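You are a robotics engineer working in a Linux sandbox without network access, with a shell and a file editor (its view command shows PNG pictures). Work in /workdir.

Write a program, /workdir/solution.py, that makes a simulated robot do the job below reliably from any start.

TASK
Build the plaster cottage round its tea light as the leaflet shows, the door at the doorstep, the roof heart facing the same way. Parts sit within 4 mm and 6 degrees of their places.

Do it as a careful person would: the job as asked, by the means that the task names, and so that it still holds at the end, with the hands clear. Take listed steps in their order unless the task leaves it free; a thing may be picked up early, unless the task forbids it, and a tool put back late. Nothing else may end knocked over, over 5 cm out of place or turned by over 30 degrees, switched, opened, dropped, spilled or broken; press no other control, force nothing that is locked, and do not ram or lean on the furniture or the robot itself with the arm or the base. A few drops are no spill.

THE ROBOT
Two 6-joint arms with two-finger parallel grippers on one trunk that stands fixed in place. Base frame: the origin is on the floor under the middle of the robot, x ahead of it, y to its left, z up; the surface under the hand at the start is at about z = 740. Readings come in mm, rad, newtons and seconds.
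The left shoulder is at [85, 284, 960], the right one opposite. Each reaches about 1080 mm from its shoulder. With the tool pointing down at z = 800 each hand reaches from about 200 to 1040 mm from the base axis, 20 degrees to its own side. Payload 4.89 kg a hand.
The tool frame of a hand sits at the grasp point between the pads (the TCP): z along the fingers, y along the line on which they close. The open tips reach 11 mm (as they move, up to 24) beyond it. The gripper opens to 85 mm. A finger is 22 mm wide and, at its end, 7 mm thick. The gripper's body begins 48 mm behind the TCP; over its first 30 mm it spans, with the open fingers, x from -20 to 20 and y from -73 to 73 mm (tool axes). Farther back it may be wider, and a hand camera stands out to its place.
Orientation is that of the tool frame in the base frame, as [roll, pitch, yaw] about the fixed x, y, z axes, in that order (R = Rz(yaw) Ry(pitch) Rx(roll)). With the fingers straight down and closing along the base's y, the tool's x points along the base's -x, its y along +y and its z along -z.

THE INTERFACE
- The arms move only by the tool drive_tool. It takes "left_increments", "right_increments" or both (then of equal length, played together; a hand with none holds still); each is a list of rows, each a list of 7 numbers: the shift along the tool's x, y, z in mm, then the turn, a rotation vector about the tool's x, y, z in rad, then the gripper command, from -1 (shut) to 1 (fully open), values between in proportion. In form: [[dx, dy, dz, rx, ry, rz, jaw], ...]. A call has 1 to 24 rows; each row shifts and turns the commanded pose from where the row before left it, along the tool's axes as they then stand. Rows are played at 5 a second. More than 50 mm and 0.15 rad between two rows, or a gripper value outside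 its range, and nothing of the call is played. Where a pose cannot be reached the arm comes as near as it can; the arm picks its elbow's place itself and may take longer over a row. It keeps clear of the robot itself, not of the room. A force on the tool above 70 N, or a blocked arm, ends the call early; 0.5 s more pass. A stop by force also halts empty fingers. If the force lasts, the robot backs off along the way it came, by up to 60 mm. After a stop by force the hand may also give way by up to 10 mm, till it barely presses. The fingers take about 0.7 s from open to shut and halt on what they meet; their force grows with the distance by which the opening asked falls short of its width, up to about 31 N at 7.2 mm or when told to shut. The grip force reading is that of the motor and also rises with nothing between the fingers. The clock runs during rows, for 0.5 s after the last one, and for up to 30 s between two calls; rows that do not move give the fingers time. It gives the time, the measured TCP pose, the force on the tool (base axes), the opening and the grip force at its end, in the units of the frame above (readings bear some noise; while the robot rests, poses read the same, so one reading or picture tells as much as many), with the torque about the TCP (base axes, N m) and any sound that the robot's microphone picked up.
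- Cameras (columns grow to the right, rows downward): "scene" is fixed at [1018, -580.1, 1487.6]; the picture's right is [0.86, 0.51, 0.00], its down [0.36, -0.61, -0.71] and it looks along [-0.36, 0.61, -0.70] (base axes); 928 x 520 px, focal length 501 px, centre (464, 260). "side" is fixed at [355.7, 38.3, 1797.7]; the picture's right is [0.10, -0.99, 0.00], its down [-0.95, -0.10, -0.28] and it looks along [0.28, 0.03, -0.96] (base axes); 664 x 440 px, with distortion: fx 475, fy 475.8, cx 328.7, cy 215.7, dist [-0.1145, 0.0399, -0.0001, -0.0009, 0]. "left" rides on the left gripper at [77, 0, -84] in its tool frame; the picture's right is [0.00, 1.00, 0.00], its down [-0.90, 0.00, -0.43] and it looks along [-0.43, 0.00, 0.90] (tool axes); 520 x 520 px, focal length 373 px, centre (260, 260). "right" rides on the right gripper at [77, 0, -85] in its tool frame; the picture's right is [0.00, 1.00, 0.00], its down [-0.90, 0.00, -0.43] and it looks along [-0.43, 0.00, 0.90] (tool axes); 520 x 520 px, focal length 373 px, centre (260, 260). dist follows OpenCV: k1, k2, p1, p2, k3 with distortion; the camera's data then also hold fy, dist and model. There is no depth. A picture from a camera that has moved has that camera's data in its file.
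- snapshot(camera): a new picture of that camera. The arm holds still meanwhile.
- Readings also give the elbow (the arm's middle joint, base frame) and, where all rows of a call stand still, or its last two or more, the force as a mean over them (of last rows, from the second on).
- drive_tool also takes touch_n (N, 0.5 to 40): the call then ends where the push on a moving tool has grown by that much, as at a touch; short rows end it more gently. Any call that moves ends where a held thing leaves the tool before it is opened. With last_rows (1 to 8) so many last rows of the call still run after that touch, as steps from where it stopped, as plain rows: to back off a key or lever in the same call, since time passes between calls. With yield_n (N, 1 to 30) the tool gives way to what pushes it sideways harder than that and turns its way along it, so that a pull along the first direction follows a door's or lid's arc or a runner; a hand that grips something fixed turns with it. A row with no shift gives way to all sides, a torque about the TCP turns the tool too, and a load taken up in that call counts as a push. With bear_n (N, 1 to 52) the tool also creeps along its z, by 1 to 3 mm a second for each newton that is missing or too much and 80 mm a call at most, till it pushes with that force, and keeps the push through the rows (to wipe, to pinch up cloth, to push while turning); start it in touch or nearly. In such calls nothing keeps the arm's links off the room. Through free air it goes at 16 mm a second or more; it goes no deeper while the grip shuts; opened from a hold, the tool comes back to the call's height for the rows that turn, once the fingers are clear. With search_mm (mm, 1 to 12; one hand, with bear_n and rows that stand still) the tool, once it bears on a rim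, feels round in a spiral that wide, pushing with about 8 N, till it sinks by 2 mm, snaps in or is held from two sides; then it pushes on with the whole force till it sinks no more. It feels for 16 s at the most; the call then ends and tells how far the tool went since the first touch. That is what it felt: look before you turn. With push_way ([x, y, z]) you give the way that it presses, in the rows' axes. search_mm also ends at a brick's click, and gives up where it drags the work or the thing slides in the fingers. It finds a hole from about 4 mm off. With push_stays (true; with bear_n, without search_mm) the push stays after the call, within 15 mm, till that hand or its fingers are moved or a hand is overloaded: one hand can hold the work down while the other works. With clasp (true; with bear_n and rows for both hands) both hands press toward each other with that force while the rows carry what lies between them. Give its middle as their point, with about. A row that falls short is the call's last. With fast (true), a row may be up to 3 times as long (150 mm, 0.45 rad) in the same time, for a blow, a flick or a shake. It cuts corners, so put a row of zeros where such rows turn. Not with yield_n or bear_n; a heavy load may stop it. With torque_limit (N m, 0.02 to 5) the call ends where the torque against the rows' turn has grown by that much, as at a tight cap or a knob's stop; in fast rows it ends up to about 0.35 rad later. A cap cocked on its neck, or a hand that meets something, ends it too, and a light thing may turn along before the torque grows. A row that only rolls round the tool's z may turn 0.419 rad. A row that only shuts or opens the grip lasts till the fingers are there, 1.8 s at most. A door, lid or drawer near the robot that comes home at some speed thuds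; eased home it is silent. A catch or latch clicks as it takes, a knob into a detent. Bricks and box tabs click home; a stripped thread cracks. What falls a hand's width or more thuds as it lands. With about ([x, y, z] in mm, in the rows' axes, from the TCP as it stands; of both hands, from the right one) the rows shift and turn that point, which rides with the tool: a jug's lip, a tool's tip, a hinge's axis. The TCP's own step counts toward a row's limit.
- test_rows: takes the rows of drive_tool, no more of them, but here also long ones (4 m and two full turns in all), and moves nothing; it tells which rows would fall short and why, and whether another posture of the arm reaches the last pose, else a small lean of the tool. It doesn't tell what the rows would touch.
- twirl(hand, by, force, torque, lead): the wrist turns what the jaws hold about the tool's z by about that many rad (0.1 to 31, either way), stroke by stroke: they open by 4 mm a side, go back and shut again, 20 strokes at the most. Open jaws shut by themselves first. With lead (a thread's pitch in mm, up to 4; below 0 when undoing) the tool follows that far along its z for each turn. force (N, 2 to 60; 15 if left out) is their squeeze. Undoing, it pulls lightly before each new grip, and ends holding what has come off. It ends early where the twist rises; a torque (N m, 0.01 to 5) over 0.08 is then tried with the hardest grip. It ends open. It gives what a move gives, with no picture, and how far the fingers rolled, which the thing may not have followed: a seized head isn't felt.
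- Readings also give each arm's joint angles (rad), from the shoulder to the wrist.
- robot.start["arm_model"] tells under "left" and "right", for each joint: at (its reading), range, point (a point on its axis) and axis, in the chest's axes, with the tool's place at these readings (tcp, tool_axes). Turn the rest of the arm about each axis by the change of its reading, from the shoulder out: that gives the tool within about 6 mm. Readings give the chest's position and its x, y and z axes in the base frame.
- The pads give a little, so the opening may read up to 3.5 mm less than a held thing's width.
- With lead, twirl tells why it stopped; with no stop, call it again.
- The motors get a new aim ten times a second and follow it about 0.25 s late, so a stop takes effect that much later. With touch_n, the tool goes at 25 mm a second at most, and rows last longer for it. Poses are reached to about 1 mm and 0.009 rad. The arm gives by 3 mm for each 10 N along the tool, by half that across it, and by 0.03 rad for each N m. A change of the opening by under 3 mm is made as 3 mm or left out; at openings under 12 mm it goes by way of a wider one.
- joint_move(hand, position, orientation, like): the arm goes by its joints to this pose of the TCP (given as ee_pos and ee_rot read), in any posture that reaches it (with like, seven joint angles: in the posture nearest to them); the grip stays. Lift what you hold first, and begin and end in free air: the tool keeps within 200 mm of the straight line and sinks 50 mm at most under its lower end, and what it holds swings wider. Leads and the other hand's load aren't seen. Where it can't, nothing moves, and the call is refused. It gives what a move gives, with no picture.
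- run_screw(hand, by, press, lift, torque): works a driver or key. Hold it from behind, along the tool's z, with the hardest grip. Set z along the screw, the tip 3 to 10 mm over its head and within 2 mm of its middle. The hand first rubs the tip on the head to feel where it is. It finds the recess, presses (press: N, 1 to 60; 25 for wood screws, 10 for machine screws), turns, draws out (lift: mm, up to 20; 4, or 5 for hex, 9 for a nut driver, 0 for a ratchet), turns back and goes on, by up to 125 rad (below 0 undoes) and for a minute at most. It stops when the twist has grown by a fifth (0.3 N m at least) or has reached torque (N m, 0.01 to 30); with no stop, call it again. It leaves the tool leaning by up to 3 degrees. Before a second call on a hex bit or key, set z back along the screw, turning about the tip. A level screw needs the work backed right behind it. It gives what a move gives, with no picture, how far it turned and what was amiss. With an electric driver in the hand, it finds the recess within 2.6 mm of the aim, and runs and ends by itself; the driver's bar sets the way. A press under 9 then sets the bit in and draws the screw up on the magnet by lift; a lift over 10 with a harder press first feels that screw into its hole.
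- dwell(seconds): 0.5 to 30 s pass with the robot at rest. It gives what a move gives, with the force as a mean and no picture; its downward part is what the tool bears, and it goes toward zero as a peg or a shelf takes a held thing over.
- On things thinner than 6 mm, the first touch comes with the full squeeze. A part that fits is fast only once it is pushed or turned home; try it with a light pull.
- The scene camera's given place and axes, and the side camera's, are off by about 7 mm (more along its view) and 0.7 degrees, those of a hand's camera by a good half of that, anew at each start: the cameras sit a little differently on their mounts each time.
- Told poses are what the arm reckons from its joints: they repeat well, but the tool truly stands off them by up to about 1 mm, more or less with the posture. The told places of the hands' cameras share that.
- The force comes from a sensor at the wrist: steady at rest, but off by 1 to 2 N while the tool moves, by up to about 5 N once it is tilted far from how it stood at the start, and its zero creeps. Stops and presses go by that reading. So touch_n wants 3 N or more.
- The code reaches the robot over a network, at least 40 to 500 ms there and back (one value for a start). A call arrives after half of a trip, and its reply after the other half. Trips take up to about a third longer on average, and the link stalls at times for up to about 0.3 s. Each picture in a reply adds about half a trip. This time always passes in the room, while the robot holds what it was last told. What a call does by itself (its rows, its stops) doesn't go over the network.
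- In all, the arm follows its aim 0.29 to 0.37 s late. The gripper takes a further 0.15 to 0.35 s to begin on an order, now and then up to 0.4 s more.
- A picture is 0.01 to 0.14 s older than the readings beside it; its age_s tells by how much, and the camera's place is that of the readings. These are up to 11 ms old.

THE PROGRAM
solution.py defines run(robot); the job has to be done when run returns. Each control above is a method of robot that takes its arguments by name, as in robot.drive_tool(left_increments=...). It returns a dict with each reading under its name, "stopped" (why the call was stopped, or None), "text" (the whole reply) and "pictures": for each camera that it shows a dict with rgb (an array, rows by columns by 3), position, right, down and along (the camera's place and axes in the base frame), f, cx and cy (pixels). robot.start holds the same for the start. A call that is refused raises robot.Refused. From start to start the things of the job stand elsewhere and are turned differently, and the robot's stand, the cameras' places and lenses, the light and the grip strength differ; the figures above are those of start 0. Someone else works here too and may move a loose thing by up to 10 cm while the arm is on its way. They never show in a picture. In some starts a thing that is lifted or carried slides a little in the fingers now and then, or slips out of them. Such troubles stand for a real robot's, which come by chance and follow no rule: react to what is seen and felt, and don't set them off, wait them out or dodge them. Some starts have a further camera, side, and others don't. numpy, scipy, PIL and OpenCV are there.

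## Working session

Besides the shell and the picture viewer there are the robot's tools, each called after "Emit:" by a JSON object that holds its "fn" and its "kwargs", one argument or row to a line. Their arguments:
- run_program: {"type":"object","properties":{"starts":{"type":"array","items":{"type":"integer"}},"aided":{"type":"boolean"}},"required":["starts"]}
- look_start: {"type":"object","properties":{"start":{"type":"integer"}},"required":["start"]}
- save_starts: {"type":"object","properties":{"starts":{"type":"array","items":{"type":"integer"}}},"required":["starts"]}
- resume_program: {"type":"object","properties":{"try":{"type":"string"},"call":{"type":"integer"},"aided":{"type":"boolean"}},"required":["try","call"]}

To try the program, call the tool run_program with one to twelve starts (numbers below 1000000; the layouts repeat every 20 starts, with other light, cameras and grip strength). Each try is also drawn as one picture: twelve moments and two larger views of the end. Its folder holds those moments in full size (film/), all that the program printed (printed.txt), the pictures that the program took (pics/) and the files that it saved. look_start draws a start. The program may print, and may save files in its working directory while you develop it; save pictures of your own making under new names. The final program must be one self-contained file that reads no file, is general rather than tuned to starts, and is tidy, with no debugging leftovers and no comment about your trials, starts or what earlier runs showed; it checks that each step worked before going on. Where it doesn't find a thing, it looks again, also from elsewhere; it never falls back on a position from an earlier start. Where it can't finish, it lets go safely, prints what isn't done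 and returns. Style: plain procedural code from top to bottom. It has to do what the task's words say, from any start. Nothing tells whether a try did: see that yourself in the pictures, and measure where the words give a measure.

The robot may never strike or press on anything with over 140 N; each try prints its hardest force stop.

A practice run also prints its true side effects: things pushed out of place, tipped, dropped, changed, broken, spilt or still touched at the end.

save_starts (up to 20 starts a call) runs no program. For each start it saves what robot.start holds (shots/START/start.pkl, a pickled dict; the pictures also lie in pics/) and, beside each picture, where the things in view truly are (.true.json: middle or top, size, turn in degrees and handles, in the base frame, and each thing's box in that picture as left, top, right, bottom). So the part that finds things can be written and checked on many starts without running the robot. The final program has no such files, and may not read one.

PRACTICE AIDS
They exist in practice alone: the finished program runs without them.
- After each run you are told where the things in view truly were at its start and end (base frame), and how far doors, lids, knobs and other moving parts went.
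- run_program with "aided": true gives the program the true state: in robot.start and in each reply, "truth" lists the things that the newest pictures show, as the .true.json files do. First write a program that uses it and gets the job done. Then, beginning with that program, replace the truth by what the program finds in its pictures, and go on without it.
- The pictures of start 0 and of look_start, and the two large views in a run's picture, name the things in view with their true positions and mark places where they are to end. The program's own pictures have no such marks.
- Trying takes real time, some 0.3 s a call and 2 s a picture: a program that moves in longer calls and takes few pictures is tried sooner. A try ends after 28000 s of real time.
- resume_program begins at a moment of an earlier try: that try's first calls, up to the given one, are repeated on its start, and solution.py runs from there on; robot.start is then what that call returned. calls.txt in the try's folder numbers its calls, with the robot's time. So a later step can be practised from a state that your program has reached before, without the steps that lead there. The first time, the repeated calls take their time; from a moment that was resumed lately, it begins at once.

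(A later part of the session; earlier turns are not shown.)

```bash
cd /workdir; cat src/5_survey.py src/6_plan.py
```

```text
# ---------------------------------------------------------------- looking round

SURVEY = {"right": [(470, -330, 0, 0), (620, -250, 140, 0), (760, -320, 0, 10), (760, -60, 0, 10),
                    (740, -40, -100, 0), (500, -40, -70, 0)],
          "left": [(470, 120, 30, 0), (740, 120, -30, 10), (700, 180, 100, 0), (760, 360, -10, 10),
                   (640, 300, -140, 0), (450, 330, -10, 0)]}
GABLES = ("door wall", "heart wall")
WALLS = GABLES + ("side wall",)


def overview(variant):
    """Views of the whole table from high up; each variant looks from other places."""
    views = []
    for hand, stations in SURVEY.items():
        for x, y, yaw, pitch in stations:
            aside = np.array([np.sin(2.0 * variant), np.sin(3.7 * variant)])
            station = shift(x + 25 * aside[0], y + 40 * aside[1], TABLE + 360) @ turn("z", yaw * (1 - aside[0] ** 2 / 3))
            if travel(hand, station @ turn("y", -pitch) @ DOWN):
                views.append(take_view(hand))
    return views


def views_of(hand, point, count, distance, slant=0):
    """Views of a point from up to count sides; a slant makes them more oblique."""
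    stations = []
    for yaw in range(0, 360, 30):
        for lean in (0, 15, 30):
            pose = shift(*point) @ turn("y", -lean) @ turn("z", yaw) @ DOWN @ turn("y", -slant) @ shift(z=-distance)
            if strain(hand, pose) < 2 and room(hand, pose, JAW[hand], solids()) > 15:
                stations.append((posture(hand, pose)[2], yaw, pose))
                break
    stations.sort(key=lambda station: station[0])
    chosen = np.unique(np.linspace(0, len(stations) - 1, min(count, len(stations))).round().astype(int))
    return [take_view(hand) for k in chosen if travel(hand, stations[k][2])]


def close_views(point):
    """Oblique views of a point from all round, by the nearer hand."""
    return views_of("left" if point[1] > 0 else "right", point, 5, 160, 15)


def calibrate_cameras(views):
    """Finds the base roughly, then each camera's mount from far and near views of it."""
    full = carve(views)
    THINGS.clear()
    find_on_table(["leaflet"] * 2, full[0], views, 0.3)
    if find_on_table(["base"], full[0], views, 0.3):
        return False
    map_clutter(full)
    for hand in HANDS:
        calibrate(hand, views)
        if calibrate(hand, views + views_of(hand, apply(known("base")["pose"], (0, 0, 20)), 4, 140)) < 3:
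            return False
    return True


def cottage():
    """The base and all that is built on it."""
    return [known("base")] + [thing for thing in THINGS if thing.get("step")]


def done(step):
    return any(thing.get("step") is step for thing in THINGS)


def measure_cottage(views, others=(), start=None):
    """Finds the cottage near where it was, or near another start; tells whether it was seen there."""
    pieces = cottage()
    seats = [inverse(pieces[0]["pose"]) @ thing["pose"] for thing in pieces]
    start = pieces[0]["pose"] if start is None else start
    whole = joined([(SHAPES[thing["kind"]], seat) for thing, seat in zip(pieces, seats)])
    pose, support = fit(whole, shift(z=TABLE - start[2, 3]) @ start, (2, 2, 0.5, 0, 0, 1), views,
                        solids(*pieces) + list(others))
    note("cottage", support, untwist(inverse(start) @ pose), pose[2, 3])  #DEV
    if support > 0.5:
        for thing, seat in zip(pieces, seats):
            thing["pose"] = twist(untwist(pose @ seat))
    return support > 0.5


def cottage_views():
    return close_views(apply(known("base")["pose"], (0, 0, 20 + 5 * len(cottage()))))


def find_doorstep(views):
    """Turns the cottage round if its doorstep is at the other end; tells whether the doorstep was seen."""
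    base = known("base")
    here, there = (fit(SHAPES["doorstep"], base["pose"] @ turn("z", yaw), (0.5, 0.5, 0, 0, 0, 0.3), views,
                       solids(base), wide=False)[1] for yaw in (0, 180))
    note("doorstep", here, there)  #DEV
    if there > here:
        about = base["pose"] @ turn("z", 180) @ inverse(base["pose"])
        for thing in cottage():
            thing["pose"] = about @ thing["pose"]
    return abs(here - there) > 0.15


def in_place(pose, step):
    """Whether a part at this pose sits in a step's seat."""
    middle = shift(*SHAPES[step["kind"]]["middle"])
    distance, angle = min((apart(seat_of(step) @ middle, pose @ same @ middle)
                           for same in likenesses(step["kind"])), key=lambda offset: offset[1])
    return distance < 2.5 and angle < 3.5


def doubtful(views):
    """The built-in parts that the views show away from their seats or not at all, each with its support there."""
    doubts = []
    for thing in cottage()[1:]:
        shape, others = SHAPES[thing["kind"]], solids(thing)
        if sum(visible_edges(shape, thing["pose"], view, others)[1].sum() for view in views) > 40:
            _, seated = fit(shape, thing["pose"], (0.7, 0.7, 0.3, 0.5, 0.5, 0.7), views, others, wide=False)
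            pose, loose = fit(shape, thing["pose"], (2, 2, 2, 3, 3, 3), views, others)
            note("built", thing["kind"], seated, loose, untwist(inverse(thing["pose"]) @ pose))  #DEV
            if seated < 0.4 and loose < 0.6 or loose > seated + 0.08 and not in_place(pose, thing["step"]):
                note("!! doubt", thing["kind"], seated, loose)  #DEV
                doubts.append((thing, seated))
    return doubts


def find_astray(kind, near, views, least):
    """Looks for a part in any attitude round a point, in the views and then from close by; gives it, or None."""
    shape, sigma = SHAPES[kind], (2, 2, 2, 3, 3, 3)
    fits = [fit(shape, pose, sigma, views, solids()) for pose in tumbled_matches(kind, near, views)]
    pose, support = max(fits, key=lambda f: f[1])
    note("astray", kind, near, support, apply(pose, shape["middle"]), pose[:3, 2])  #DEV
    near = apply(pose, shape["middle"]) if support > 0.6 else np.r_[near[:2], TABLE + 30]
    views = views + close_views(near)
    fits += [fit(shape, pose, sigma, views, solids()) for pose in tumbled_matches(kind, near, views)]
    if adopt([(kind, pose) for pose, support in fits if support > 0.45], [kind], views, sigma, least):
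        note("!! not found", kind, max(f[1] for f in fits))  #DEV
        return None
    THINGS[-1]["tumbled"] = True
    note("found", kind, THINGS[-1]["support"], middle_of(THINGS[-1]), THINGS[-1]["pose"][:3, 2])  #DEV
    return THINGS[-1]


def review_cottage(views):
    """Takes back the steps whose parts have left their seats, and counts in parts that lie in a seat."""
    for thing, support in doubtful(views):
        forget(thing)
        if not find_astray(thing["kind"], middle_of(thing), views, max(0.6, support + 0.08)) and support > 0.35:
            THINGS.append(thing)
    for step, thing in itertools.product(STEPS, THINGS):
        if not done(step) and "step" not in thing and thing["kind"] == step["kind"] and in_place(thing["pose"], step):
            thing.update(step=step, pose=seat_of(step))


def take_stock(views):
    """Finds everything anew; tells whether the cottage was seen."""
    full, wanted = carve(views), [step["kind"] for step in STEPS if not done(step)]
    elsewhere = footprint_matches("base", np.eye(4), full[0], 3)
    if not any(measure_cottage(views, start=start) for start in [None] + elsewhere):
        return False
    STATE["last seen"] += [(thing["kind"], middle_of(thing)) for thing in THINGS if "step" not in thing]
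    THINGS[:] = cottage()
    find_on_table(["leaflet"] * 2, full[0], views, 0.4)
    find_on_table(["rack"], full[0], views, 0.35)
    missing = find_in_rack([kind for kind in wanted if kind in WALLS], views)
    missing = find_on_table(missing + [kind for kind in wanted if kind not in WALLS], full[0], views, 0.75)
    find_on_table(["mould"] * 2, full[0], views, 0.55)
    map_clutter(full)
    note("stock", [(t["kind"], *np.round(t["pose"][:2, 3]).tolist(), round(float(t["support"]), 2)) for t in THINGS if not t.get("step")]); note("missing", missing)  #DEV
    near_views = cottage_views()
    if not (measure_cottage(views + near_views) and find_doorstep(near_views)):
        return False
    for kind in missing:
        for near in likely_places(kind, full[0]):
            if find_astray(kind, near, views + near_views, 0.62):
                break
    review_cottage(views + near_views)
    map_clutter(full)
    return True


def likely_places(kind, floor):
    """Where to look for a missing part: where it was last seen, and where the table is not accounted for."""
    places = [place for seen, place in STATE["last seen"][::-1] if seen == kind
              and all(np.linalg.norm(middle_of(thing) - place) > 15 for thing in THINGS if thing["kind"] == kind)]
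    floor = np.where(covered(THINGS, 3), 0, floor).astype(np.float32)
    return places[:1] + [pose[:3, 3] for pose in footprint_matches("light", np.eye(4), floor, 2)]


# ---------------------------------------------------------------- planning a grip

SLAB_SEAT = shift(48.1, 0, FLOOR + 63.4) @ turn("y", 35) @ shift(-24.4, 0, -5)
# Each step: the part, its seat on the base, the walls that it has to fit, and the heights
# above the seat at which it enters something.
STEPS = [
    {"name": "tea light", "kind": "light", "seat": shift(z=FLOOR), "fits": (), "entries": (8,)},
    {"name": "door wall", "kind": "door wall", "seat": shift(0, -45.1, FLOOR), "fits": (), "entries": (8,)},
    {"name": "heart wall", "kind": "heart wall", "seat": shift(0, 45.1, FLOOR), "fits": (), "entries": (8,)},
    *({"name": f"{name} side wall", "kind": "side wall", "seat": turn("z", yaw) @ shift(40, 0, FLOOR) @ turn("z", 90),
       "fits": GABLES, "entries": (73, 8)} for name, yaw in (("first", 0), ("second", 180))),
    *({"name": f"{name} roof slab", "kind": "slab", "seat": turn("z", yaw) @ SLAB_SEAT,
       "fits": GABLES, "entries": (9,)} for name, yaw in (("first", 0), ("second", 180))),
    {"name": "ridge beam", "kind": "beam", "seat": shift(z=FLOOR + RIDGE), "fits": GABLES, "entries": (25.4,)},
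    {"name": "roof heart", "kind": "heart", "seat": shift(0, -45.1, FLOOR + RIDGE + 13),
     "fits": GABLES[:1], "entries": (12.4,)},
    {"name": "chimney", "kind": "chimney", "seat": shift(0, 45.1, FLOOR + RIDGE + 13),
     "fits": GABLES[1:], "entries": (12.4,)},
]
# Each grip: its middle, the turn of its closing line from the part's y, its width, how far
# the fingertips may pass the middle, and how much it is disliked.
GRIPS = {
    "light": [((0, 0, 15), 0, 38, 5.5, 0)],
    "door wall": [((x, 0, 75), 0, 10, 14, abs(x) / 40) for x in (0, -10, 10)],
    "heart wall": [((x, 0, 75), 0, 10, 14, abs(x) / 40) for x in (0, -10, 10)],
    "side wall": [((0, 0, 54), 0, 10, 12, 0)],
    "slab": [((5, 0, 19), 0, 22, 6, 0)],
    "beam": [((0, 0, 8), 90, 28, 6, 0)],
    "heart": [((0, 0, 35), 0, 12, 10, 0), ((0, 0, 40), 90, 35.8, 10, 3)],
    "chimney": [((0, 0, 29), 0, 23, 10, 0)],
}
# Further grips that only serve to stand a fallen part up, and the turn that lays each part on its side.
FACE_GRIPS = [((x, 0, z), 0, 10, 8, 3) for x in (-28, 28) for z in (11, 50)]
DOWEL_GRIPS = [((0, 0, z), yaw, 6, 2, abs(yaw - 90) / 45) for z in (102, 112) for yaw in (0, 45, 90, 135)]
RESCUE_GRIPS = {"door wall": DOWEL_GRIPS + FACE_GRIPS, "heart wall": DOWEL_GRIPS + FACE_GRIPS,
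                "side wall": [((0, 0, z), 90, 78, 2, abs(z - 32) / 10) for z in (32, 16, 48)] + FACE_GRIPS,
                "slab": [((0, 0, 2.5), 0, 77, 2, 2), ((0, 0, 8), 90, 47.7, 4, 2)],
                "light": [((0, 0, 10), 0, 38, 5, 0)], "chimney": [((0, 0, 22), 0, 23, 5, 0)]}
SIDEWAYS = {"slab": ("y", 70), "light": ("y", 90), "chimney": ("y", 90)}
LOOK = 70  # how far the hand stands back to look at a part


def seat_of(step):
    """Where a step's part belongs, given how the walls that it has to fit have come to stand."""
    base = known("base")["pose"]
    offsets = [(inverse(base) @ thing["pose"] - thing["step"]["seat"])[:2, 3]
               for thing in THINGS if "step" in thing and thing["kind"] in step["fits"]]
    x, y = np.mean(offsets, axis=0) if offsets else (0, 0)
    return base @ shift(0 if step["kind"] == "side wall" else x, y) @ step["seat"]


def likenesses(kind):
    """The turns that leave a part looking the same."""
    turns = [turn("z", yaw) for yaw in range(0, 360, max(15, TURNS.get(kind, 180)))]
    return turns + [same @ shift(z=13) @ DOWN for same in turns if kind == "beam"]


def attitudes(kind):
    """The ways to leave a part on the table, the best first: upright, then on either side."""
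    axis, angle = SIDEWAYS.get(kind, ("x", 90))
    return [[np.eye(4)], [turn(axis, angle), turn(axis, -angle)]]


def resting_places(thing, turns):
    """Poses, in these attitudes and all headings, on the freest spots in the middle of the table."""
    others, shape = [other for other in THINGS if other is not thing], SHAPES[thing["kind"]]
    free = cv2.distanceTransform(np.uint8(~covered(others, 0)), cv2.DIST_L2, 5) * CELL
    cells = GRID_CORNER + CELL * np.indices(GRID_SIZE).transpose(1, 2, 0)
    merit = (np.minimum(np.minimum(free, STATE["clutter"][0]), 85)
             - np.linalg.norm((cells - (600, 0)) * (0.2, 0.1), axis=2) - 100 * (cells[..., 0] < 450))
    poses = []
    for _ in range(3):
        spot = cells[np.unravel_index(merit.argmax(), GRID_SIZE)]
        merit[np.linalg.norm(cells - spot, axis=2) < 90] = -np.inf
        for attitude, yaw in itertools.product(turns, range(0, 360, 30)):
            pose = turn("z", yaw) @ attitude @ shift(*-shape["middle"])
            pose = shift(*spot, TABLE - apply(pose, shape["corners"])[:, 2].min()) @ pose
            if gap(shape, pose, solids(thing)) > 18 and clutter_gap(apply(pose, shape["corners"])) > 12:
                poses.append(pose)
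    return poses


def raised(tool, height):
    """A tool pose drawn back, as steeply as the fingers' planes allow."""
    return shift(*height * unit((0, 0, 1) - tool[2, 1] * tool[:3, 1])) @ tool


def effort(hand, pose):
    """How awkward a tool pose is for an arm; infinite where it cannot work at and above it."""
    lean = np.degrees(np.arccos(np.clip(-pose[2, 2], -1, 1)))
    if lean > 58:
        return np.inf
    across = max(0, -pose[1, 3] if hand == "left" else pose[1, 3])
    return (max(strain(hand, pose), strain(hand, raised(pose, LOOK))) + (lean / 25) ** 2 + across / 200
            + abs(posture(hand, pose)[2]) / 300)


def ranked(hand, poses, grasp):
    """The poses of a part at which a hand can work with this grip, with their efforts, the easiest first."""
    choices = [(effort(hand, pose @ grasp), pose) for pose in poses]
    return sorted((choice for choice in choices if choice[0] < np.inf), key=lambda choice: choice[0])


def best_end(hand, choices, grasp, width, spread, thing):
    """The cost and the part's pose of the easiest of the choices at which the fingers have room to spread."""
    best, others = (np.inf, None), solids(thing)
    for cost, pose in choices:
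        if cost >= best[0]:
            break
        tool, itself = pose @ grasp, [(SHAPES[thing["kind"]], pose)]
        if room(hand, tool, width, others, limit=2) > 1.1 < room(hand, tool, width + spread, others + itself, limit=2):
            space = min(room(hand, raised(tool, 9), width + spread, others, limit=8),
                        room(hand, raised(tool, 30), width + spread, others + itself, limit=2) + 6.5,
                        room(hand, raised(tool, LOOK), 85, others, limit=12) - 4)
            if space > 0 and cost + (8 - space) / 2 < best[0]:
                best = (cost + (8 - space) / 2, pose)
    return best


def weakness(kind, grasp, width):
    """A cost for small contact with the pads, and for hiding the part from the hand's camera."""
    shape = SHAPES[kind]
    pad = np.array([(x, width / 2 - 1.6, fingertip(width) - z) for x in range(-10, 11) for z in np.arange(0.5, 30)])
    area = min(np.sum(solid_gaps(shape, apply(grasp, pad * (1, side, 1))).min(1) < 0) for side in (-1, 1))
    hidden = apply(inverse(grasp), shape["middle"])[0] < -25 or kind in GABLES and hides(
        shape, apply(grasp, (70, 0, -84)), np.array([(-45.2, 0, 15), (45.2, 0, 15)]), 0).all()
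    return 60 / area + 5 * hidden if area > 12 else np.inf


def plan_grip(thing, goals, grips):
    """The easiest hand and grip to take a part to one of the goals, or None."""
    kind, options, best = thing["kind"], [], {"cost": np.inf}
    sources = [thing["pose"] @ same for same in likenesses(kind)]
    for hand, grip, lean, flip in itertools.product(HANDS, grips, range(-180, 180, 9), (0, 180)):
        middle, yaw, width, depth, dislike = grip
        grasp = (shift(*middle) @ turn("z", yaw) @ turn("y", lean) @ DOWN @ turn("z", flip)
                 @ shift(z=depth - fingertip(width)))
        starts = ranked(hand, sources, grasp)
        ends = starts and ranked(hand, goals, grasp)
        if ends:
            options.append((dislike + starts[0][0] + ends[0][0], dislike, hand, grasp, width, starts, ends))
    for least, dislike, hand, deepest, width, starts, ends in sorted(options, key=lambda option: option[0]):
        for back in (0, 1.5, 3, 4.5, 6.5, 8.5):
            grasp = deepest @ shift(z=-back)
            drawback = back / 4 + weakness(kind, grasp, width) if least < best["cost"] else np.inf
            if least + drawback >= best["cost"]:
                break
            taking, source = best_end(hand, starts[:4], grasp, width, OPENING, thing)
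            if taking < np.inf:
                leaving, target = best_end(hand, ends[:8], grasp, width, RELEASE, thing)
                if dislike + drawback + taking + leaving < best["cost"]:
                    best = {"cost": dislike + drawback + taking + leaving, "thing": thing, "hand": hand,
                            "pose": grasp, "width": width, "source": source, "target": target}
    return best if best["cost"] < np.inf else None


def plan_placing(step, things):
    """The easiest grip that takes one of these parts, if it stands fairly upright, to a step's seat; or None."""
    goals = [seat_of(step) @ same for same in likenesses(step["kind"])]
    plans = [plan_grip(thing, goals, GRIPS[step["kind"]]) for thing in things
             if any((thing["pose"] @ same)[2, 2] > 0.8 for same in likenesses(step["kind"]))]
    return min(filter(None, plans), key=lambda plan: plan["cost"], default=None)


def plan_rescue(thing):
    """A grip that takes a part to a free spot and leaves it upright or at least on its side; or None."""
    grips = GRIPS[thing["kind"]] + RESCUE_GRIPS.get(thing["kind"], [])
    plans = (plan_grip(thing, resting_places(thing, turns), grips) for turns in attitudes(thing["kind"]))
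    return next(filter(None, plans), None)
```

```bash
cd /workdir; cat src/7_handle.py; cat dev/build.sh dev/mk.sh dev/sab.py dev/wrap.py
```

```text
# ---------------------------------------------------------------- picking and placing

NUDGES = [(0, 0), (0, 0), (0, 0.9), (0, -0.9), (0.9, 0), (-0.9, 0), (1, 1), (-1, -1), (1, -1), (-1, 1),
          (0, 1.8), (0, -1.8), (1.8, 0), (-1.8, 0)]
AS_GRIPPED, AFTER_SLIDE = (0.4, 0.4, 0, 0.15, 0, 0.25), (1.5, 0.3, 2.5, 0.15, 3, 0.25)
PITCHES = (0, -7, 7, -15, 15, -25, 25, -36, 36, -48, 48, -60, 60, -75, 75, -90, 90)
PADS = shift(z=15)
SETBACKS = 5  # new beginnings that one step is granted


def holds(hand):
    """Whether the fingers are still held apart by the part."""
    return hand in HELD and 0.7 < reading(hand, "gripper_width") - JAW[hand] < SQUEEZE + 2.5


def held_pose(hand):
    return tool_pose(hand) @ HELD[hand]["pose"]


def steer(hand, goal, points, tolerance):
    """Brings points that ride with the tool above their places; the arm's aim comes in steps, so it retries."""
    centre = shift(*np.mean(points, axis=0))
    for tries in range(8):
        errors = apply(goal, points) - apply(tool_pose(hand), points)
        note("steer", np.abs(errors[:, :2]).max())  #DEV
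        if np.abs(errors / (1, 1, 3)).max() < tolerance + 0.04 * tries:
            break
        if tries % 2:
            aim = shift(*errors.mean(0)) @ tool_pose(hand)
        else:
            aim = goal @ centre @ twist(0.3 * np.sin(tries * np.array([0, 0, 0, 1, 2.2, 0]))) @ inverse(centre)
        if not move(hand, aim, 5, touch_n=6):
            return False
    return True


def lift(hand, height):
    return move(hand, raised(tool_pose(hand), height), 8)


def held_room(hand, pose, limit):
    return room(hand, pose, JAW[hand], solids(), HELD[hand], limit)


def lift_clear(hand):
    """Lifts the held part till it is clear of what stands round it; tells whether it is still held."""
    heights = (height for height in range(0, 220, 10) if held_room(hand, raised(tool_pose(hand), height), 16) > 15)
    lift(hand, next(heights, 150))
    return holds(hand)


def fit_in_hand(hand, pose, sigma, views, wide=True):
    """Fits the held part, in the tool's frame, to views that may have been taken at different places."""
    views = [{**view, "camera": LENS[hand], "tool": np.eye(4)} for view in views]
    return fit(HELD[hand]["shape"], pose, sigma, views, (), PADS, wide)


def slide(before, after):
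    """How a part has moved between the pads, from one pose in the hand to another."""
    return untwist(inverse(PADS) @ after @ inverse(before) @ PADS)


def likeliest_slide(hand, views, drops, pitches):
    """The merit, support and pose of the slide that explains the views best; sinking is the likeliest kind."""
    before, down, results = HELD[hand]["pose"], unit(-views[-1]["tool"][2, :3] * (1, 0, 1)), []
    for drop, pitch in itertools.product(drops, pitches):
        start = PADS @ turn("y", pitch) @ inverse(PADS) @ shift(*drop * down) @ before
        pose, support = fit_in_hand(hand, start, AFTER_SLIDE, views)
        change = slide(before, pose)
        sunk = change[:3] @ down
        cost = 0.02 * max(0, -sunk - 0.5) + 0.008 * np.linalg.norm(change[:3] - sunk * down) + 0.002 * abs(change[4])
        results.append((support - cost, support, pose))
    return max(results, key=lambda result: result[0])


def measure_held(hand, view):
    """Finds how the part sits in the fingers; tells whether it was seen there.

    Depth and pitch stay as they were until two views, against different backgrounds, show that it has slid.
    """
    hold, views = HELD[hand], [view]
    _, support = fit_in_hand(hand, hold["pose"], AS_GRIPPED, views, False)
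    if support < 0.78 or likeliest_slide(hand, views, [0], [0])[0] > support + 0.04:
        asides = [shift(z=15) @ tool_pose(hand) @ shift(x) for x in (10, -10, 0)]
        lift(hand, 15)
        move(hand, max(asides, key=lambda pose: held_room(hand, pose, 6)), 5, touch_n=5)
        views.append(take_view(hand))
        _, support = fit_in_hand(hand, hold["pose"], AS_GRIPPED, views, False)
        merit, sliding, pose = likeliest_slide(hand, views, range(0, 36, 5), PITCHES)
        note("second look", support, merit, sliding, slide(hold["pose"], pose))  #DEV
        if merit > support + 0.055 and sliding > 0.72:
            hold.update(pose=pose, views=[], slid=True)
            support = sliding
    note("held", support, "SLID" * hold["slid"], slide(inverse(hold["grasp"]["pose"]), hold["pose"]), reading(hand, "gripper_width"))  #DEV
    if support < 0.6:
        return False
    hold["views"] += views
    sigma = AFTER_SLIDE if hold["slid"] else AS_GRIPPED
    hold["pose"], _ = fit_in_hand(hand, hold["pose"], sigma, hold["views"][-3:], False)
    return True


def let_go(hand):
    """Opens the fingers a little, draws the hand up and opens it fully."""
    hold = HELD.pop(hand)
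    hold["thing"]["pose"] = tool_pose(hand) @ hold["pose"]
    set_jaw(hand, hold["grasp"]["width"] + RELEASE)
    lift(hand, LOOK)
    set_jaw(hand, 85)


def pick(grasp):
    """Looks at a part, grips it and lifts it; tells whether it is in the hand."""
    hand, thing = grasp["hand"], grasp["thing"]
    shape, thing["pose"] = SHAPES[thing["kind"]], grasp["source"]
    if not travel(hand, raised(thing["pose"] @ grasp["pose"], LOOK)):
        return False
    pose, support = fit(shape, thing["pose"], (3, 3, 0, 0, 0, 3), [take_view(hand)], solids(thing))
    note("pick", thing["kind"], hand, support, untwist(inverse(thing["pose"]) @ pose), grasp["cost"])  #DEV
    if support < 0.6:
        return False
    thing["pose"], goal = pose, pose @ grasp["pose"]
    JAW[hand] = min(grasp["width"] + OPENING, 85)
    drive(hand, between(hand, tool_pose(hand), raised(goal, LOOK - 10), 12) + [raised(goal, LOOK - 10)] * 3)
    if not steer(hand, goal, [(0, 0, 15)], 0.6):
        lift(hand, LOOK)
        set_jaw(hand, 85)
        return False
    set_jaw(hand, grasp["width"] - SQUEEZE)
    centred = twist(untwist(inverse(tool_pose(hand)) @ goal) * (1, 0, 1, 0, 1, 0)) @ inverse(grasp["pose"])
    depth = fingertip(grasp["width"]) - apply(centred, shape["corners"])[:, 2].min()
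    HELD[hand] = {"thing": thing, "shape": shape, "grasp": grasp, "pose": centred, "views": [take_view(hand)],
                  "sag": 0.75 * min(depth, 40), "slid": thing.pop("tumbled", False)}
    note("gripped", reading(hand, "gripper_width"), reading(hand, "finger_force"), reading(hand, "force"), untwist(grasp["pose"] @ DOWN))  #DEV
    if holds(hand) and fit_in_hand(hand, centred, AFTER_SLIDE, HELD[hand]["views"])[1] > 0.55 and lift_clear(hand):
        return True
    let_go(hand)
    return False


def lower(hand, bottom, entry):
    """Lowers the held part, slowly where it enters, till it meets something; gives its height over the bottom."""
    def height():
        return held_pose(hand)[2, 3] - bottom

    def descend(level, step, touch):
        return move(hand, shift(z=level - height()) @ tool_pose(hand), step, touch_n=touch)

    if descend(entry - 3.5, 0.7, 4):
        descend(-4, 1.5, 4)
    if 2 < height() < entry - 3:
        descend(-4, 1, 7)
    return height()


def insert(hand, step):
    """Brings the held part over its seat and eases it home; tells whether it got there."""
    hold, kind, shape = HELD[hand], step["kind"], HELD[hand]["shape"]
    foot, tolerance = shape["corners"][shape["corners"][:, 2] < 1], 0.3 if kind in WALLS else 0.45
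    likeness = inverse(seat_of(step)) @ hold["grasp"]["target"]
    entries = step["entries"]
    if kind in GABLES and any(thing["kind"] == "side wall" for thing in cottage()):
        entries = (67,) + entries

    def tool_at(height, nudge=(0, 0)):
        return shift(z=height) @ seat_of(step) @ shift(*nudge) @ likeness @ inverse(hold["pose"])

    def all_is_well(part_in_sight):
        view = take_view(hand)
        if not holds(hand) or part_in_sight and not measure_held(hand, view):
            return False
        if kind in WALLS and np.any(np.abs(slide(inverse(hold["grasp"]["pose"]), hold["pose"])) > (9, 9, 9, 6, 6, 6)):
            return False
        return (measure_cottage([view], [(shape, view["tool"] @ hold["pose"])]) and strain(hand, tool_at(0)) < np.inf
                and room(hand, tool_at(0), hold["grasp"]["width"], solids()) > -0.5)

    if not (travel(hand, tool_at(entries[0] + 22 + hold["sag"])) and all_is_well(True)):
        return False
    for entry in entries:
        for nudge in NUDGES:
            move(hand, tool_at(entry + 3.5, nudge), 3, touch_n=5)
            if not all_is_well(entry == entries[0] or kind in GABLES):
                return False
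            steer(hand, tool_at(entry + 3, nudge), apply(hold["pose"], foot), tolerance)
            depth = 0 if entry == entries[-1] else entry - 8
            height = lower(hand, seat_of(step)[2, 3] + depth, entry - depth)
            note("lowered", nudge, height, reading(hand, "force"), reading(hand, "torque"), untwist(inverse(seat_of(step) @ likeness) @ held_pose(hand)))  #DEV
            if not holds(hand):
                return False
            if height < 2.4:
                break
            move(hand, shift(z=entry - depth + 4 - height) @ tool_pose(hand), 8)
        else:
            return False
    return True


def free_spot(hand):
    """The easiest pose on the table at which the hand can leave its part, upright if it can; or None."""
    hold = HELD[hand]
    grasp, as_it_hangs = inverse(hold["pose"]), twist(untwist(held_pose(hand)) * (0, 0, 0, 1, 1, 1))
    for turns in attitudes(hold["thing"]["kind"]) + [[as_it_hangs]]:
        for _, spot in ranked(hand, resting_places(hold["thing"], turns), grasp):
            if room(hand, spot @ grasp, hold["grasp"]["width"] + RELEASE, solids(), limit=1) > -0.5:
                return spot
    return None


def set_down(hand):
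    """Leaves the held part on a free spot; tells whether it met the table as expected."""
    hold, spot = HELD[hand], None
    for _ in range(2):
        if holds(hand) and lift_clear(hand) and not measure_held(hand, take_view(hand)):
            hold["sag"] = 90
        if holds(hand) and lift_clear(hand):
            spot = free_spot(hand)
            if spot is not None and not travel(hand, shift(z=22 + hold["sag"]) @ spot @ inverse(hold["pose"])):
                spot = None
    if holds(hand):
        move(hand, shift(z=TABLE - tool_pose(hand)[2, 3]) @ tool_pose(hand), 1.2, touch_n=4)
    landed = holds(hand) and spot is not None and apart(held_pose(hand), spot)[0] < 6
    note("set down", landed, spot is not None and untwist(inverse(spot) @ held_pose(hand)), reading(hand, "force"))  #DEV
    let_go(hand)
    if landed:
        hold["thing"]["pose"] = spot
    return landed


# ---------------------------------------------------------------- the job

def inspect(hand, thing, step):
    """Looks from three sides whether a part that was let go sits in its seat and has left the others in theirs."""
    shape, views = SHAPES[thing["kind"]], [take_view(hand)] + views_of(hand, middle_of(thing), 2, 150, 15)
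    if not measure_cottage(views, [(shape, thing["pose"])]):
        return False
    seat = seat_of(step)
    pose, support = fit(shape, seat, (1.5, 1.5, 0, 0, 0, 2), views, solids(thing), seat @ shift(*shape["middle"]))
    note("inspect", step["name"], support, untwist(inverse(seat) @ pose))  #DEV
    thing.update(step=step, pose=pose if support > 0.6 and in_place(pose, step) else seat)
    return not doubtful(views)


def take_part(step):
    """Takes a part for a step, first setting it down anew if no grip leads to the seat; gives the grip, or None."""
    things = [thing for thing in THINGS if thing["kind"] == step["kind"] and "step" not in thing]
    for _ in range(4):
        grasp = plan_placing(step, things)
        if grasp:
            return grasp if pick(grasp) else None
        grasp = next(filter(None, map(plan_rescue, things)), None)
        note("!! rescue", grasp and (grasp["hand"], grasp["cost"], untwist(grasp["pose"]), grasp["target"][:3, 2]))  #DEV
        if not (grasp and pick(grasp) and set_down(grasp["hand"])):
            break
    return None


def build():
    """Does the open steps in the leaflet's order; tells whether the cottage is then seen to be whole."""
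    for step in STEPS:
        if done(step):
            continue
        note("=====", step["name"], STATE["reading"]["time"])  #DEV
        grasp = take_part(step)
        if not grasp:
            return False
        if not insert(grasp["hand"], step):
            note("!! insert failed", reading(grasp["hand"], "gripper_width"), tool_pose(grasp["hand"])[:3, 3])  #DEV
            set_down(grasp["hand"])
            return False
        let_go(grasp["hand"])
        if not inspect(grasp["hand"], grasp["thing"], step):
            note("!! inspect failed")  #DEV
            return False
    return not doubtful(cottage_views())


def run(robot):
    wake(robot)
    calibrated, setbacks = False, collections.Counter()
    for variant in itertools.count():
        views = overview(variant)
        calibrated = calibrated or calibrate_cameras(views)
        if calibrated and take_stock(views) and build():
            print("The cottage is built.")
            break
        left = ", ".join(step["name"] for step in STEPS if not done(step))
        setbacks[left] += 1
        if setbacks[left] > SETBACKS:
            print("Not done:", left or "the last look at the cottage")
            break
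    for hand in HANDS:
        travel(hand, PARKED[hand])
#!/bin/sh
cd /workdir; cat src/[0-9]*.py dev/note.py > ${1:-dev/sol.py}
#!/bin/sh
cd /workdir; sh dev/build.sh; cat src/[0-9]*.py dev/wrap.py > solution.py; python3 -c "import ast;ast.parse(open('/workdir/solution.py').read())"


# practice only: lets parts fall on purpose, to exercise the recovery
_insert, _inspect = insert, inspect
PLAN = {}
def fall(hand):
    w = JAW[hand]; set_jaw(hand, w + 12); drive(hand, [tool_pose(hand)] * 3); set_jaw(hand, w)
def insert(hand, step):
    mode = PLAN.get(step["name"])
    if mode not in ("flat", "over", "mid", "beside"): return _insert(hand, step)
    del PLAN[step["name"]]
    hold = HELD[hand]; r = np.random.default_rng(int(STATE["reading"]["time"]))
    goal = shift(z=step["entries"][0] + 22 + hold["sag"]) @ hold["grasp"]["target"] @ inverse(hold["pose"])
    if mode == "flat":
        goal = shift(z=60) @ free_spot(hand) @ inverse(hold["pose"]) @ turn("x", r.choice([-30, 30]))
    elif mode in ("mid", "beside"):
        way = route(hand, tool_pose(hand), goal)
        d = np.array([np.linalg.norm((p - goal)[:2, 3]) for p in way])
        goal = way[np.abs(d - (r.uniform(100, 200) if mode == "mid" else r.uniform(30, 80))).argmin()]
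    else:
        goal = shift(*r.uniform(-8, 8, 2), 5) @ goal
    travel(hand, goal); note("!! SAB", mode); fall(hand)
    return False
def inspect(hand, thing, step):
    if PLAN.get(step["name"]) == "tip":
        del PLAN[step["name"]]
        top = raised(tool_pose(hand), -LOOK); set_jaw(hand, 19); move(hand, top, 8)
        move(hand, top @ shift(y=22), 2); note("!! SAB tip"); set_jaw(hand, 40); lift(hand, LOOK); set_jaw(hand, 85)
    return _inspect(hand, thing, step)
_run2 = run
def run(robot):
    c = next(t["centre"] for t in robot.start["truth"] if t["name"] == "cottage base")
    PLAN.update(min(SAB, key=lambda s: np.hypot(s[0] - c[0], s[1] - c[1]))[2])
    _run2(robot)


import pickle, traceback, os, re
LOG = open("log.txt", "w")
VIEWS = []
FITS = []
TRUTH = []
CALLS = [0]
def note(*a):
    print(*[np.round(x, 2) if isinstance(x, (np.ndarray, float, np.floating)) else x for x in a], file=LOG, flush=True)
np.set_printoptions(suppress=True, linewidth=200)
class Spy:
    def __init__(self, robot): self.robot = robot; self.start = robot.start; self.Refused = robot.Refused
    def __getattr__(self, name):
        def call(**k):
            r = getattr(self.robot, name)(**k); CALLS[0] += 1
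            m = re.search(r"heard[^\n]*", r.get("text", ""))
            if m: note("!! SOUND", m.group(0), "call", CALLS[0])
            if name == "snapshot": TRUTH[:] = [r.get("truth")]
            return r
        return call
_take_view, _fit, _run = take_view, fit, run
def take_view(hand):
    v = _take_view(hand); v["n"] = len(VIEWS); v["time"] = STATE["reading"]["time"]
    VIEWS.append({**v, "image": v["image"].astype(np.uint8), "mount": MOUNT[hand].copy(), "truth": TRUTH[0], "call": CALLS[0],
                  "things": [(t["kind"], t["pose"].copy(), t.get("step", {}).get("name")) for t in THINGS],
                  "held": {h: (HELD[h]["thing"]["kind"], HELD[h]["pose"].copy()) for h in HELD}})
    note("  view", v["n"], hand, v["time"], "call", CALLS[0])
    return v
def fit(shape, pose, sigma, views, others=(), frame=None, wide=True):
    r = _fit(shape, pose, sigma, views, others, frame, wide)
    if 0 < len(views) <= 4:
        for v in views:
            idx, w = visible_edges(shape, r[0], v, others)
            FITS.append((v["n"], next((k for k in SHAPES if SHAPES[k] is shape), "cottage"), r[1], pose, r[0],
                         project(v, apply(inverse(camera_pose(v)) @ r[0], shape["points"][idx])).astype(np.float32)))
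    return r
def run(robot):
    try:
        _run(Spy(robot))
    except Exception:
        note(traceback.format_exc()); print("CRASH", traceback.format_exc()[-300:])
    note("end", STATE["reading"]["time"])
    pickle.dump((VIEWS, FITS), open("views.pkl", "wb"))
    pickle.dump((THINGS, STATE["clutter"].astype(np.float16), MOUNT, PIVOT, LENS), open("state.pkl", "wb"))
```

```bash
cd /workdir; ls runs | tail -20; cat dev/lg.sh; cat dev/mv2.py; dev/lg.sh 025_start40 "SAB" | grep -v "^built\|^cottage\|^steer\|^stock" | head -60
```

```text
022_start6
022_start7
022_start9
023_start9
024_start18
024_start24
024_start25
024_start29
024_start38
024_start5
024_start7
024_start9
025_start40
025_start41
025_start42
025_start43
025_start44
025_start46
025_start48
025_start50
#!/bin/sh
# lg.sh run [from-pattern]
f=$(ls -d /workdir/runs/*$1 | tail -1)/log.txt
if [ -n "$2" ]; then sed -n "/$2/,\$p" $f; else cat $f; fi | grep -v -e "^steer" -e LENS | sed 's/stopped in row \([0-9]*\) ([a-z]* hand): the force on the tool changed by as much as was asked; the commanded pose now lies on the row.s line, as far along as the tool got/touch \1/' | tr -s ' ' | cut -c1-190 | awk '/^ view/{printf "v%s c%s ", $2,$6; next}{print}'
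"""mv2.py run:n run:n ... montage of views (plain) with optional overlay (suffix o)"""
import sys,pickle,glob,numpy as np,cv2
ims=[];cache={}
for a in sys.argv[1:]:
    r,ns=a.split(':')
    if r not in cache: cache[r]=pickle.load(open(sorted(glob.glob(f'/workdir/runs/*{r}'))[-1]+'/views.pkl','rb'))
    V,F=cache[r]
    for n in ns.split(','):
        o=n.endswith('o'); n=int(n.rstrip('o')); im=V[n]['image'].copy(); t=f'{r} v{n}'
        if o:
            for k,f in enumerate({f[1]:f for f in F if f[0]==n}.values()):
                for q in f[5]: cv2.circle(im,tuple(np.rint(q*8).astype(int)),5,[(255,0,0),(0,0,255),(255,160,0)][k%3],-1,cv2.LINE_AA,3)
                t+=f' {f[1]} {f[2]:.2f}'
        cv2.putText(im,t,(4,16),0,0.45,(255,255,0),1); ims.append(im)
S=520; cols=min(len(ims),3)
W=np.zeros((S*((len(ims)+cols-1)//cols),S*cols,3),np.uint8)
for k,i in enumerate(ims): W[k//cols*S:k//cols*S+S,k%cols*S:k%cols*S+S]=i
cv2.imwrite('/workdir/dev/m.png',W[...,::-1])
!! SAB flat
!! insert failed 8.1 [596.7 183.1 885.5]
set down False False [-1. -0.4 -0.6]
v34 c110 v35 c112 v36 c114 v37 c116 v38 c118 v39 c120 v40 c123 v41 c125 v42 c127 v43 c129 v44 c131 v45 c133 cottage 0.96 [ 0.07 -0.28 0.29 0. 0. 0.08] 740.09
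missing ['door wall']
v46 c136 v47 c138 v48 c140 v49 c142 v50 c144 cottage 0.97 [-0.05 0.15 0.22 0. 0. -0.01] 740.31
doorstep 0.9 0.27
astray door wall [599.33 194.73 865.35] 0.9 [556.95 144.35 750.04] [-0.05 -1. 0.07]
v51 c147 v52 c149 v53 c151 v54 c153 v55 c155 found door wall 0.91 [557.09 144.3 750.34] [-0.05 -1. 0.08]
===== door wall 414.2
!! rescue ('left', np.float64(18.233998852364174), array([ 0. , 25.25346034, 120.34771292, 94.83142542, 94.83142542, -48.31902466]), array([0., 0., 1.]))
v56 c158 pick door wall left 0.93 [-0.21 -0.04 0.51 -0. 0.1 0.01] 18.23
v57 c162 gripped 5.1 4.9 [-0.5 -0.5 -1. ] [ 0. 25.25 120.35 -42.12 -42.12 -82.67]
stopped left stopped in row 5 (left hand): the held thing left the tool; the commanded pose is now the measured one [554.9 88.2 809.7] [-0.6 -0.9 -1.9]
v58 c169 v59 c171 v60 c173 v61 c175 v62 c177 v63 c179 v64 c183 v65 c185 v66 c187 v67 c189 v68 c191 v69 c193 cottage 0.95 [ 0.27 -0.27 -0.64 0. 0. -0.01] 739.67
missing ['door wall']
v70 c196 v71 c198 v72 c200 v73 c202 v74 c204 cottage 0.95 [-0.31 0.34 0.49 0. 0. 0.01] 740.16
doorstep 0.91 0.29
astray door wall [557.77 144.16 780.14] 0.91 [557.25 142.5 750.25] [-0.05 -1. 0.08]
v75 c207 v76 c209 v77 c211 v78 c213 v79 c215 found door wall 0.92 [557.23 142.66 750.37] [-0.04 -1. 0.08]
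===== door wall 575.9
!! rescue ('left', np.float64(18.22138191354306), array([ -0. , -25.25346034, 120.34771292, -94.83142542, 94.83142542, 48.31902466]), array([0., 0., 1.]))
v80 c218 pick door wall left 0.92 [-0.13 0.04 0.47 -0. 0.02 -0. ] 18.22
v81 c222 gripped 1.6 1.7 [-0.2 -0.9 -0.3] [ -0. -25.25 120.35 42.12 -42.12 82.67]
v82 c229 v83 c231 v84 c233 v85 c235 v86 c237 v87 c239 v88 c242 v89 c244 v90 c246 v91 c248 v92 c250 v93 c252 cottage 0.96 [ 0.12 -0.27 -0.24 0. 0. -0.03] 739.92
missing ['door wall']
v94 c255 v95 c257 v96 c259 v97 c261 v98 c263 cottage 0.97 [-0.09 0.28 0.29 0. 0. 0.02] 740.21
doorstep 0.88 0.28
astray door wall [557.46 142.18 750.37] 0.92 [557.23 143.49 750.23] [-0.04 -1. 0.07]
v99 c266 v100 c268 v101 c270 v102 c272 v103 c274 found door wall 0.93 [557.4 143.64 750.45] [-0.04 -1. 0.08]
===== door wall 737.5
!! rescue ('left', np.float64(18.233950987739647), array([ -0. , -25.25346034, 120.34771292, -94.83142542, 94.83142542, 48.31902466]), array([0., 0., 1.]))
v104 c277 pick door wall left 0.94 [-0.13 0.03 0.45 0. 0.05 -0. ] 18.23
v105 c282 gripped 4.3 0.1 [-0.4 -0.7 -1.5] [ -0. -25.25 120.35 42.12 -42.12 82.67]
v106 c289 v107 c291 v108 c293 v109 c295 v110 c297 v111 c299 v112 c302 v113 c304 v114 c306 v115 c308 v116 c310 v117 c312 cottage 0.95 [-0.03 -0.16 -0.25 0. 0. -0. ] 739.96
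missing ['door wall']
v118 c315 v119 c317 v120 c319 v121 c321 v122 c323 cottage 0.96 [0.05 0.12 0.08 0. 0. 0. ] 740.04
doorstep 0.88 0.27
astray door wall [557.66 143.18 750.45] 0.91 [594.98 188.85 745.47] [-0.06 -1. -0.01]
v123 c326 v124 c328 v125 c330 v126 c332 v127 c334 found door wall 0.91 [595.05 189.1 745.35] [-0.06 -1. -0. ]
===== door wall 894.7
!! rescue ('left', np.float64(15.758547459842886), array([ -0. , -23.63542636, 119.17214242, -94.83142542, 94.83142542, 48.31902466]), array([0., 0., 1.]))
v128 c337 pick door wall left 0.96 [-0.14 -0. 0.57 -0. 0.04 0. ] 15.76
v129 c341 gripped 5.9 6.6 [-1. -1. -1.6] [ -0. -23.64 119.17 42.12 -42.12 82.67]
v130 c344 v131 c347 second look 0.15 0.52 0.57 [ 0.13 0.09 4.08 -0.05 -14.61 0.13]
held 0.15 SLID [ 0.54 -0. -0.28 0. -0.08 0. ] 5.9
v132 c351 v133 c354 second look 0.35 0.43 0.46 [-0.98 -0.44 3.63 0.19 -1.13 -0.83]
held 0.35 SLID [ 0.54 -0. -0.28 0. -0.08 0. ] 5.9
stopped left touch 22 [575. 182.4 861. ] [-1.8 0.6 -0.3]
set down True [ 0.32 -1.34 1.65 0.28 0.12 0.08] [-1.8 0.6 -0.3]
v134 c365 pick door wall left 0.22 [-0.53 0.33 0. 0. 0. -1.01] 1.61
v135 c368 v136 c370 v137 c372 v138 c374 v139 c376 v140 c378 v141 c381 v142 c383 v143 c385 v144 c387 v145 c389 v146 c391 cottage 0.96 [ 0.2 -0.04 -0.21 0. 0. -0.15] 739.83
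missing ['door wall']
v147 c394 v148 c396 v149 c398 v150 c400 v151 c402 cottage 0.96 [-0.18 0.02 0.3 0. 0. 0.1 ] 740.13
doorstep 0.9 0.29
astray door wall [600. 183. 802.25] 0.94 [546.1 173.11 745.47] [-0.98 -0.19 0. ]
v152 c405 v153 c407 v154 c409 v155 c411 v156 c413 found door wall 0.93 [546.22 173.18 745.52] [-0.98 -0.19 0. ]
===== door wall 1111.5
!! rescue ('left', np.float64(14.474202546508025), array([ -0. , -22.01739237, 127.99657191, -94.83142542, -94.83142542, -48.31902466]), array([0., 0., 1.]))
v157 c415 pick door wall left 0.98 [-0.29 -0. 0.03 -0. 0.06 -0. ] 14.47
```

```bash
cd /workdir; python3 dev/mv2.py 025_start40:53o,56o,57o,129o,130o,134o; dev/lg.sh 025_start40 "door wall 1111" | grep -v "^built\|^cottage\|^steer\|^stock" | head -30; ls runs/025_start40
```

```text
===== door wall 1111.5
!! rescue ('left', np.float64(14.474202546508025), array([ -0. , -22.01739237, 127.99657191, -94.83142542, -94.83142542, -48.31902466]), array([0., 0., 1.]))
v157 c415 pick door wall left 0.98 [-0.29 -0. 0.03 -0. 0.06 -0. ] 14.47
v158 c419 gripped 5.9 6.9 [-1.3 0.2 0.5] [ -0. -22.02 128. 42.12 42.12 -82.67]
v159 c422 v160 c425 second look 0.38 0.56 0.83 [-10.45 -0. 9.98 0. -76.6 0. ]
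held 0.83 SLID [-10.4 -0. 10.1 0. -76.72 0. ] 5.9
stopped left stopped in row 13 (left hand): the held thing left the tool; the commanded pose is now the measured one [546.8 181.3 818. ] [ 0.2 0.2 -1.5]
way stopped left [551.63 183.01 807.55]
set down False False [ 0.2 0.2 -1.5]
end 1161.5
calls.txt
film
film.png
log.txt
pics
printed.txt
solution.py
state.pkl
views.pkl
```

View /workdir/dev/m.png

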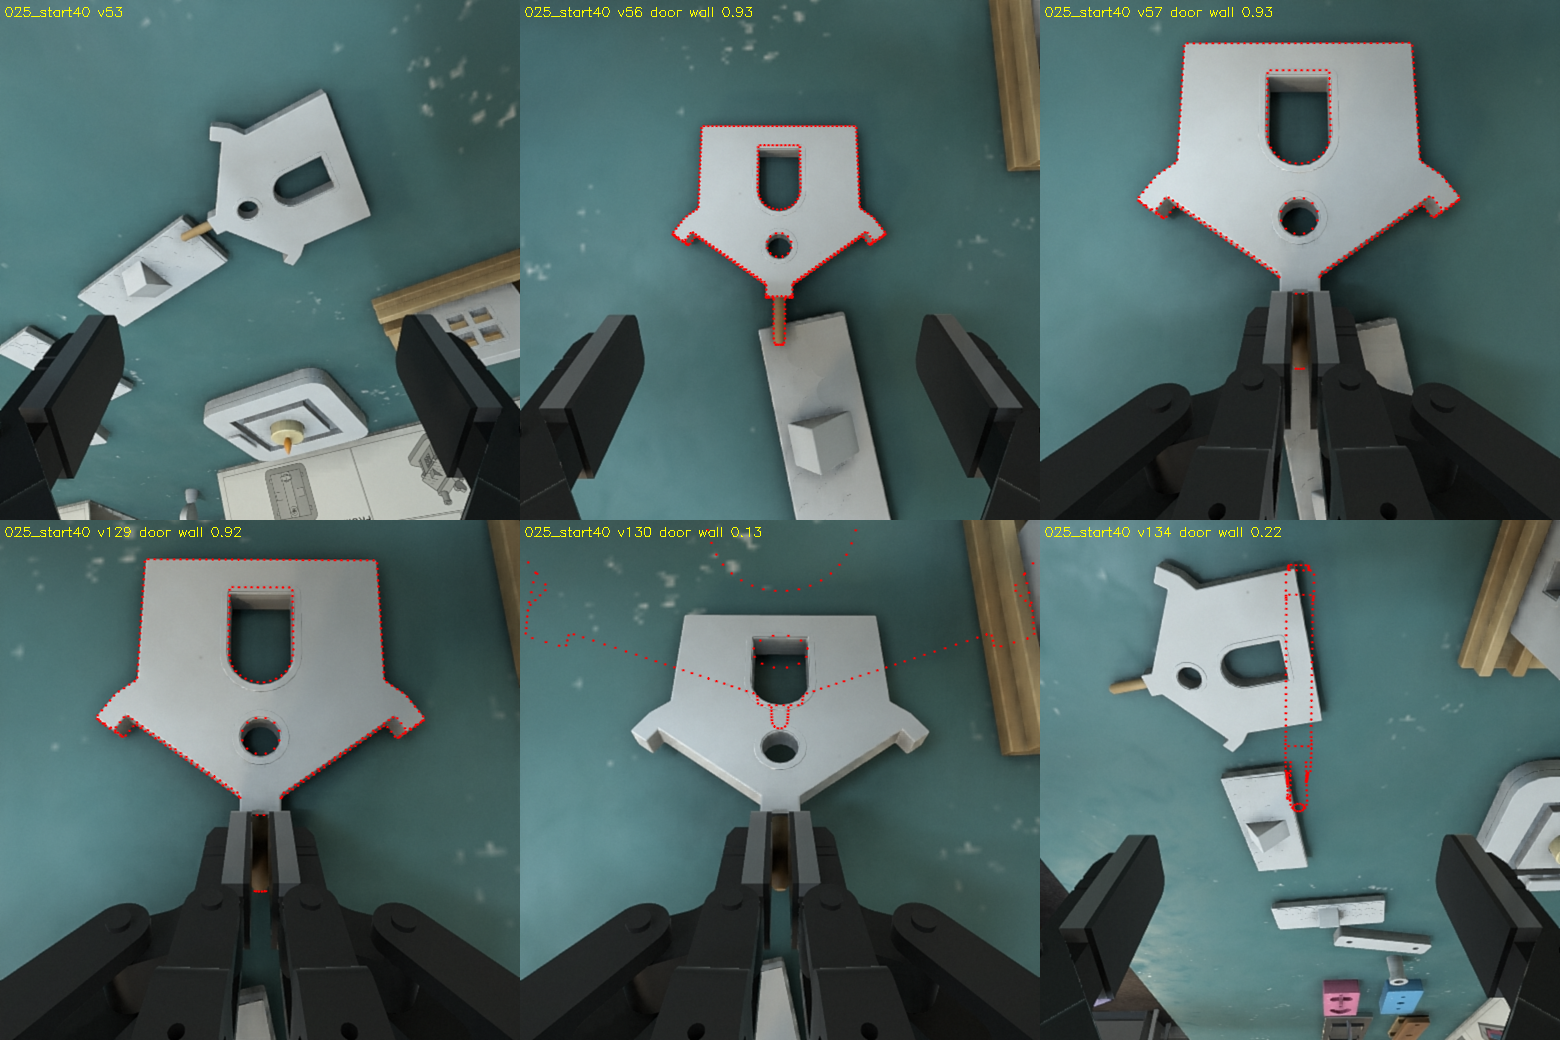

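```bash
cd /workdir; grep -h "^gripped" runs/024_start5/log.txt | cut -c1-40; for d in runs/0{1,2}*; do [ -f $d/log.txt ] && case $d in *025*) ;; *) awk -v d=$d '/^=====/{s=$0} /^gripped/{g=1;n=0} /left the tool/{ if(g) print d, s, "|", $0; }' $d/log.txt | sed 's/the held thing left the tool; the commanded pose is now the measured one//; s/stopped [a-z]* stopped in//' | tr -s ' ' | cut -c1-150;; esac; done | head -50
```

```text
gripped 37.6 17.7 [-0.6  1.2  3. ] [-0. 
gripped 10.0 20.8 [ 0.   0.  -0.1] [-11.
gripped 10.0 21.7 [-0.8  0.4 -0.1] [-11.
gripped 10.0 20.8 [-0.3  0.8  0.5] [  11
gripped 10.0 21.1 [-0.3  0.7 -0.2] [  -0
gripped 10.0 20.5 [-0.1  0.1  0.1] [-0. 
gripped 22.1 19.7 [-0.5 -0.8 -0.1] [   1
gripped 22.1 19.3 [0.6 0.1 0.4] [ -1.62 
gripped 28.1 18.9 [-0.2  0.3  0.1] [-0. 
gripped 12.0 15.0 [-0.1 -1.2  0.3] [-2.3
gripped 22.3 18.6 [-0.4 -0.9 -0.3] [-2.2
runs/016_start7 ===== first roof slab 477.3 | row 6 (left hand): [711.7 -48.5 814. ] [ 0.7 -0.6 0. ]
runs/016_start7 ===== chimney 754.1 | row 3 (left hand): [667.2 101.4 783.1] [-0.5 0. -0.5]
runs/020_start4 ===== heart wall 330.8 | row 7 (left hand): [655.2 273.6 875. ] [0.4 0.8 0.5]
runs/020_start9 ===== second side wall 334.1 | row 6 (left hand): [579.5 376.8 850. ] [-0.5 -0.3 0.1]
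runs/022_start4 ===== first side wall 270.7 | row 6 (left hand): [608.2 397.9 849.9] [0.5 0.4 0.4]
runs/022_start7 ===== chimney 542.0 | row 3 (left hand): [667.8 101.4 783.3] [ 0.4 -0.4 0.1]
runs/024_start18 ===== first roof slab 549.5 | row 5 (right hand): [ 583.3 -190.4 808.2] [-0.8 0.1 -0.6]
runs/024_start29 ===== second side wall 448.0 | row 7 (left hand): [578.9 375.7 855.8] [ 0.8 -0.7 0.3]
runs/024_start29 ===== first roof slab 630.3 | row 5 (left hand): [781.6 197. 807.9] [ 0.7 -0.2 0.5]
runs/024_start7 ===== chimney 808.6 | row 2 (left hand): [668.1 101.3 783.1] [ 0. -0.6 -0.1]
```

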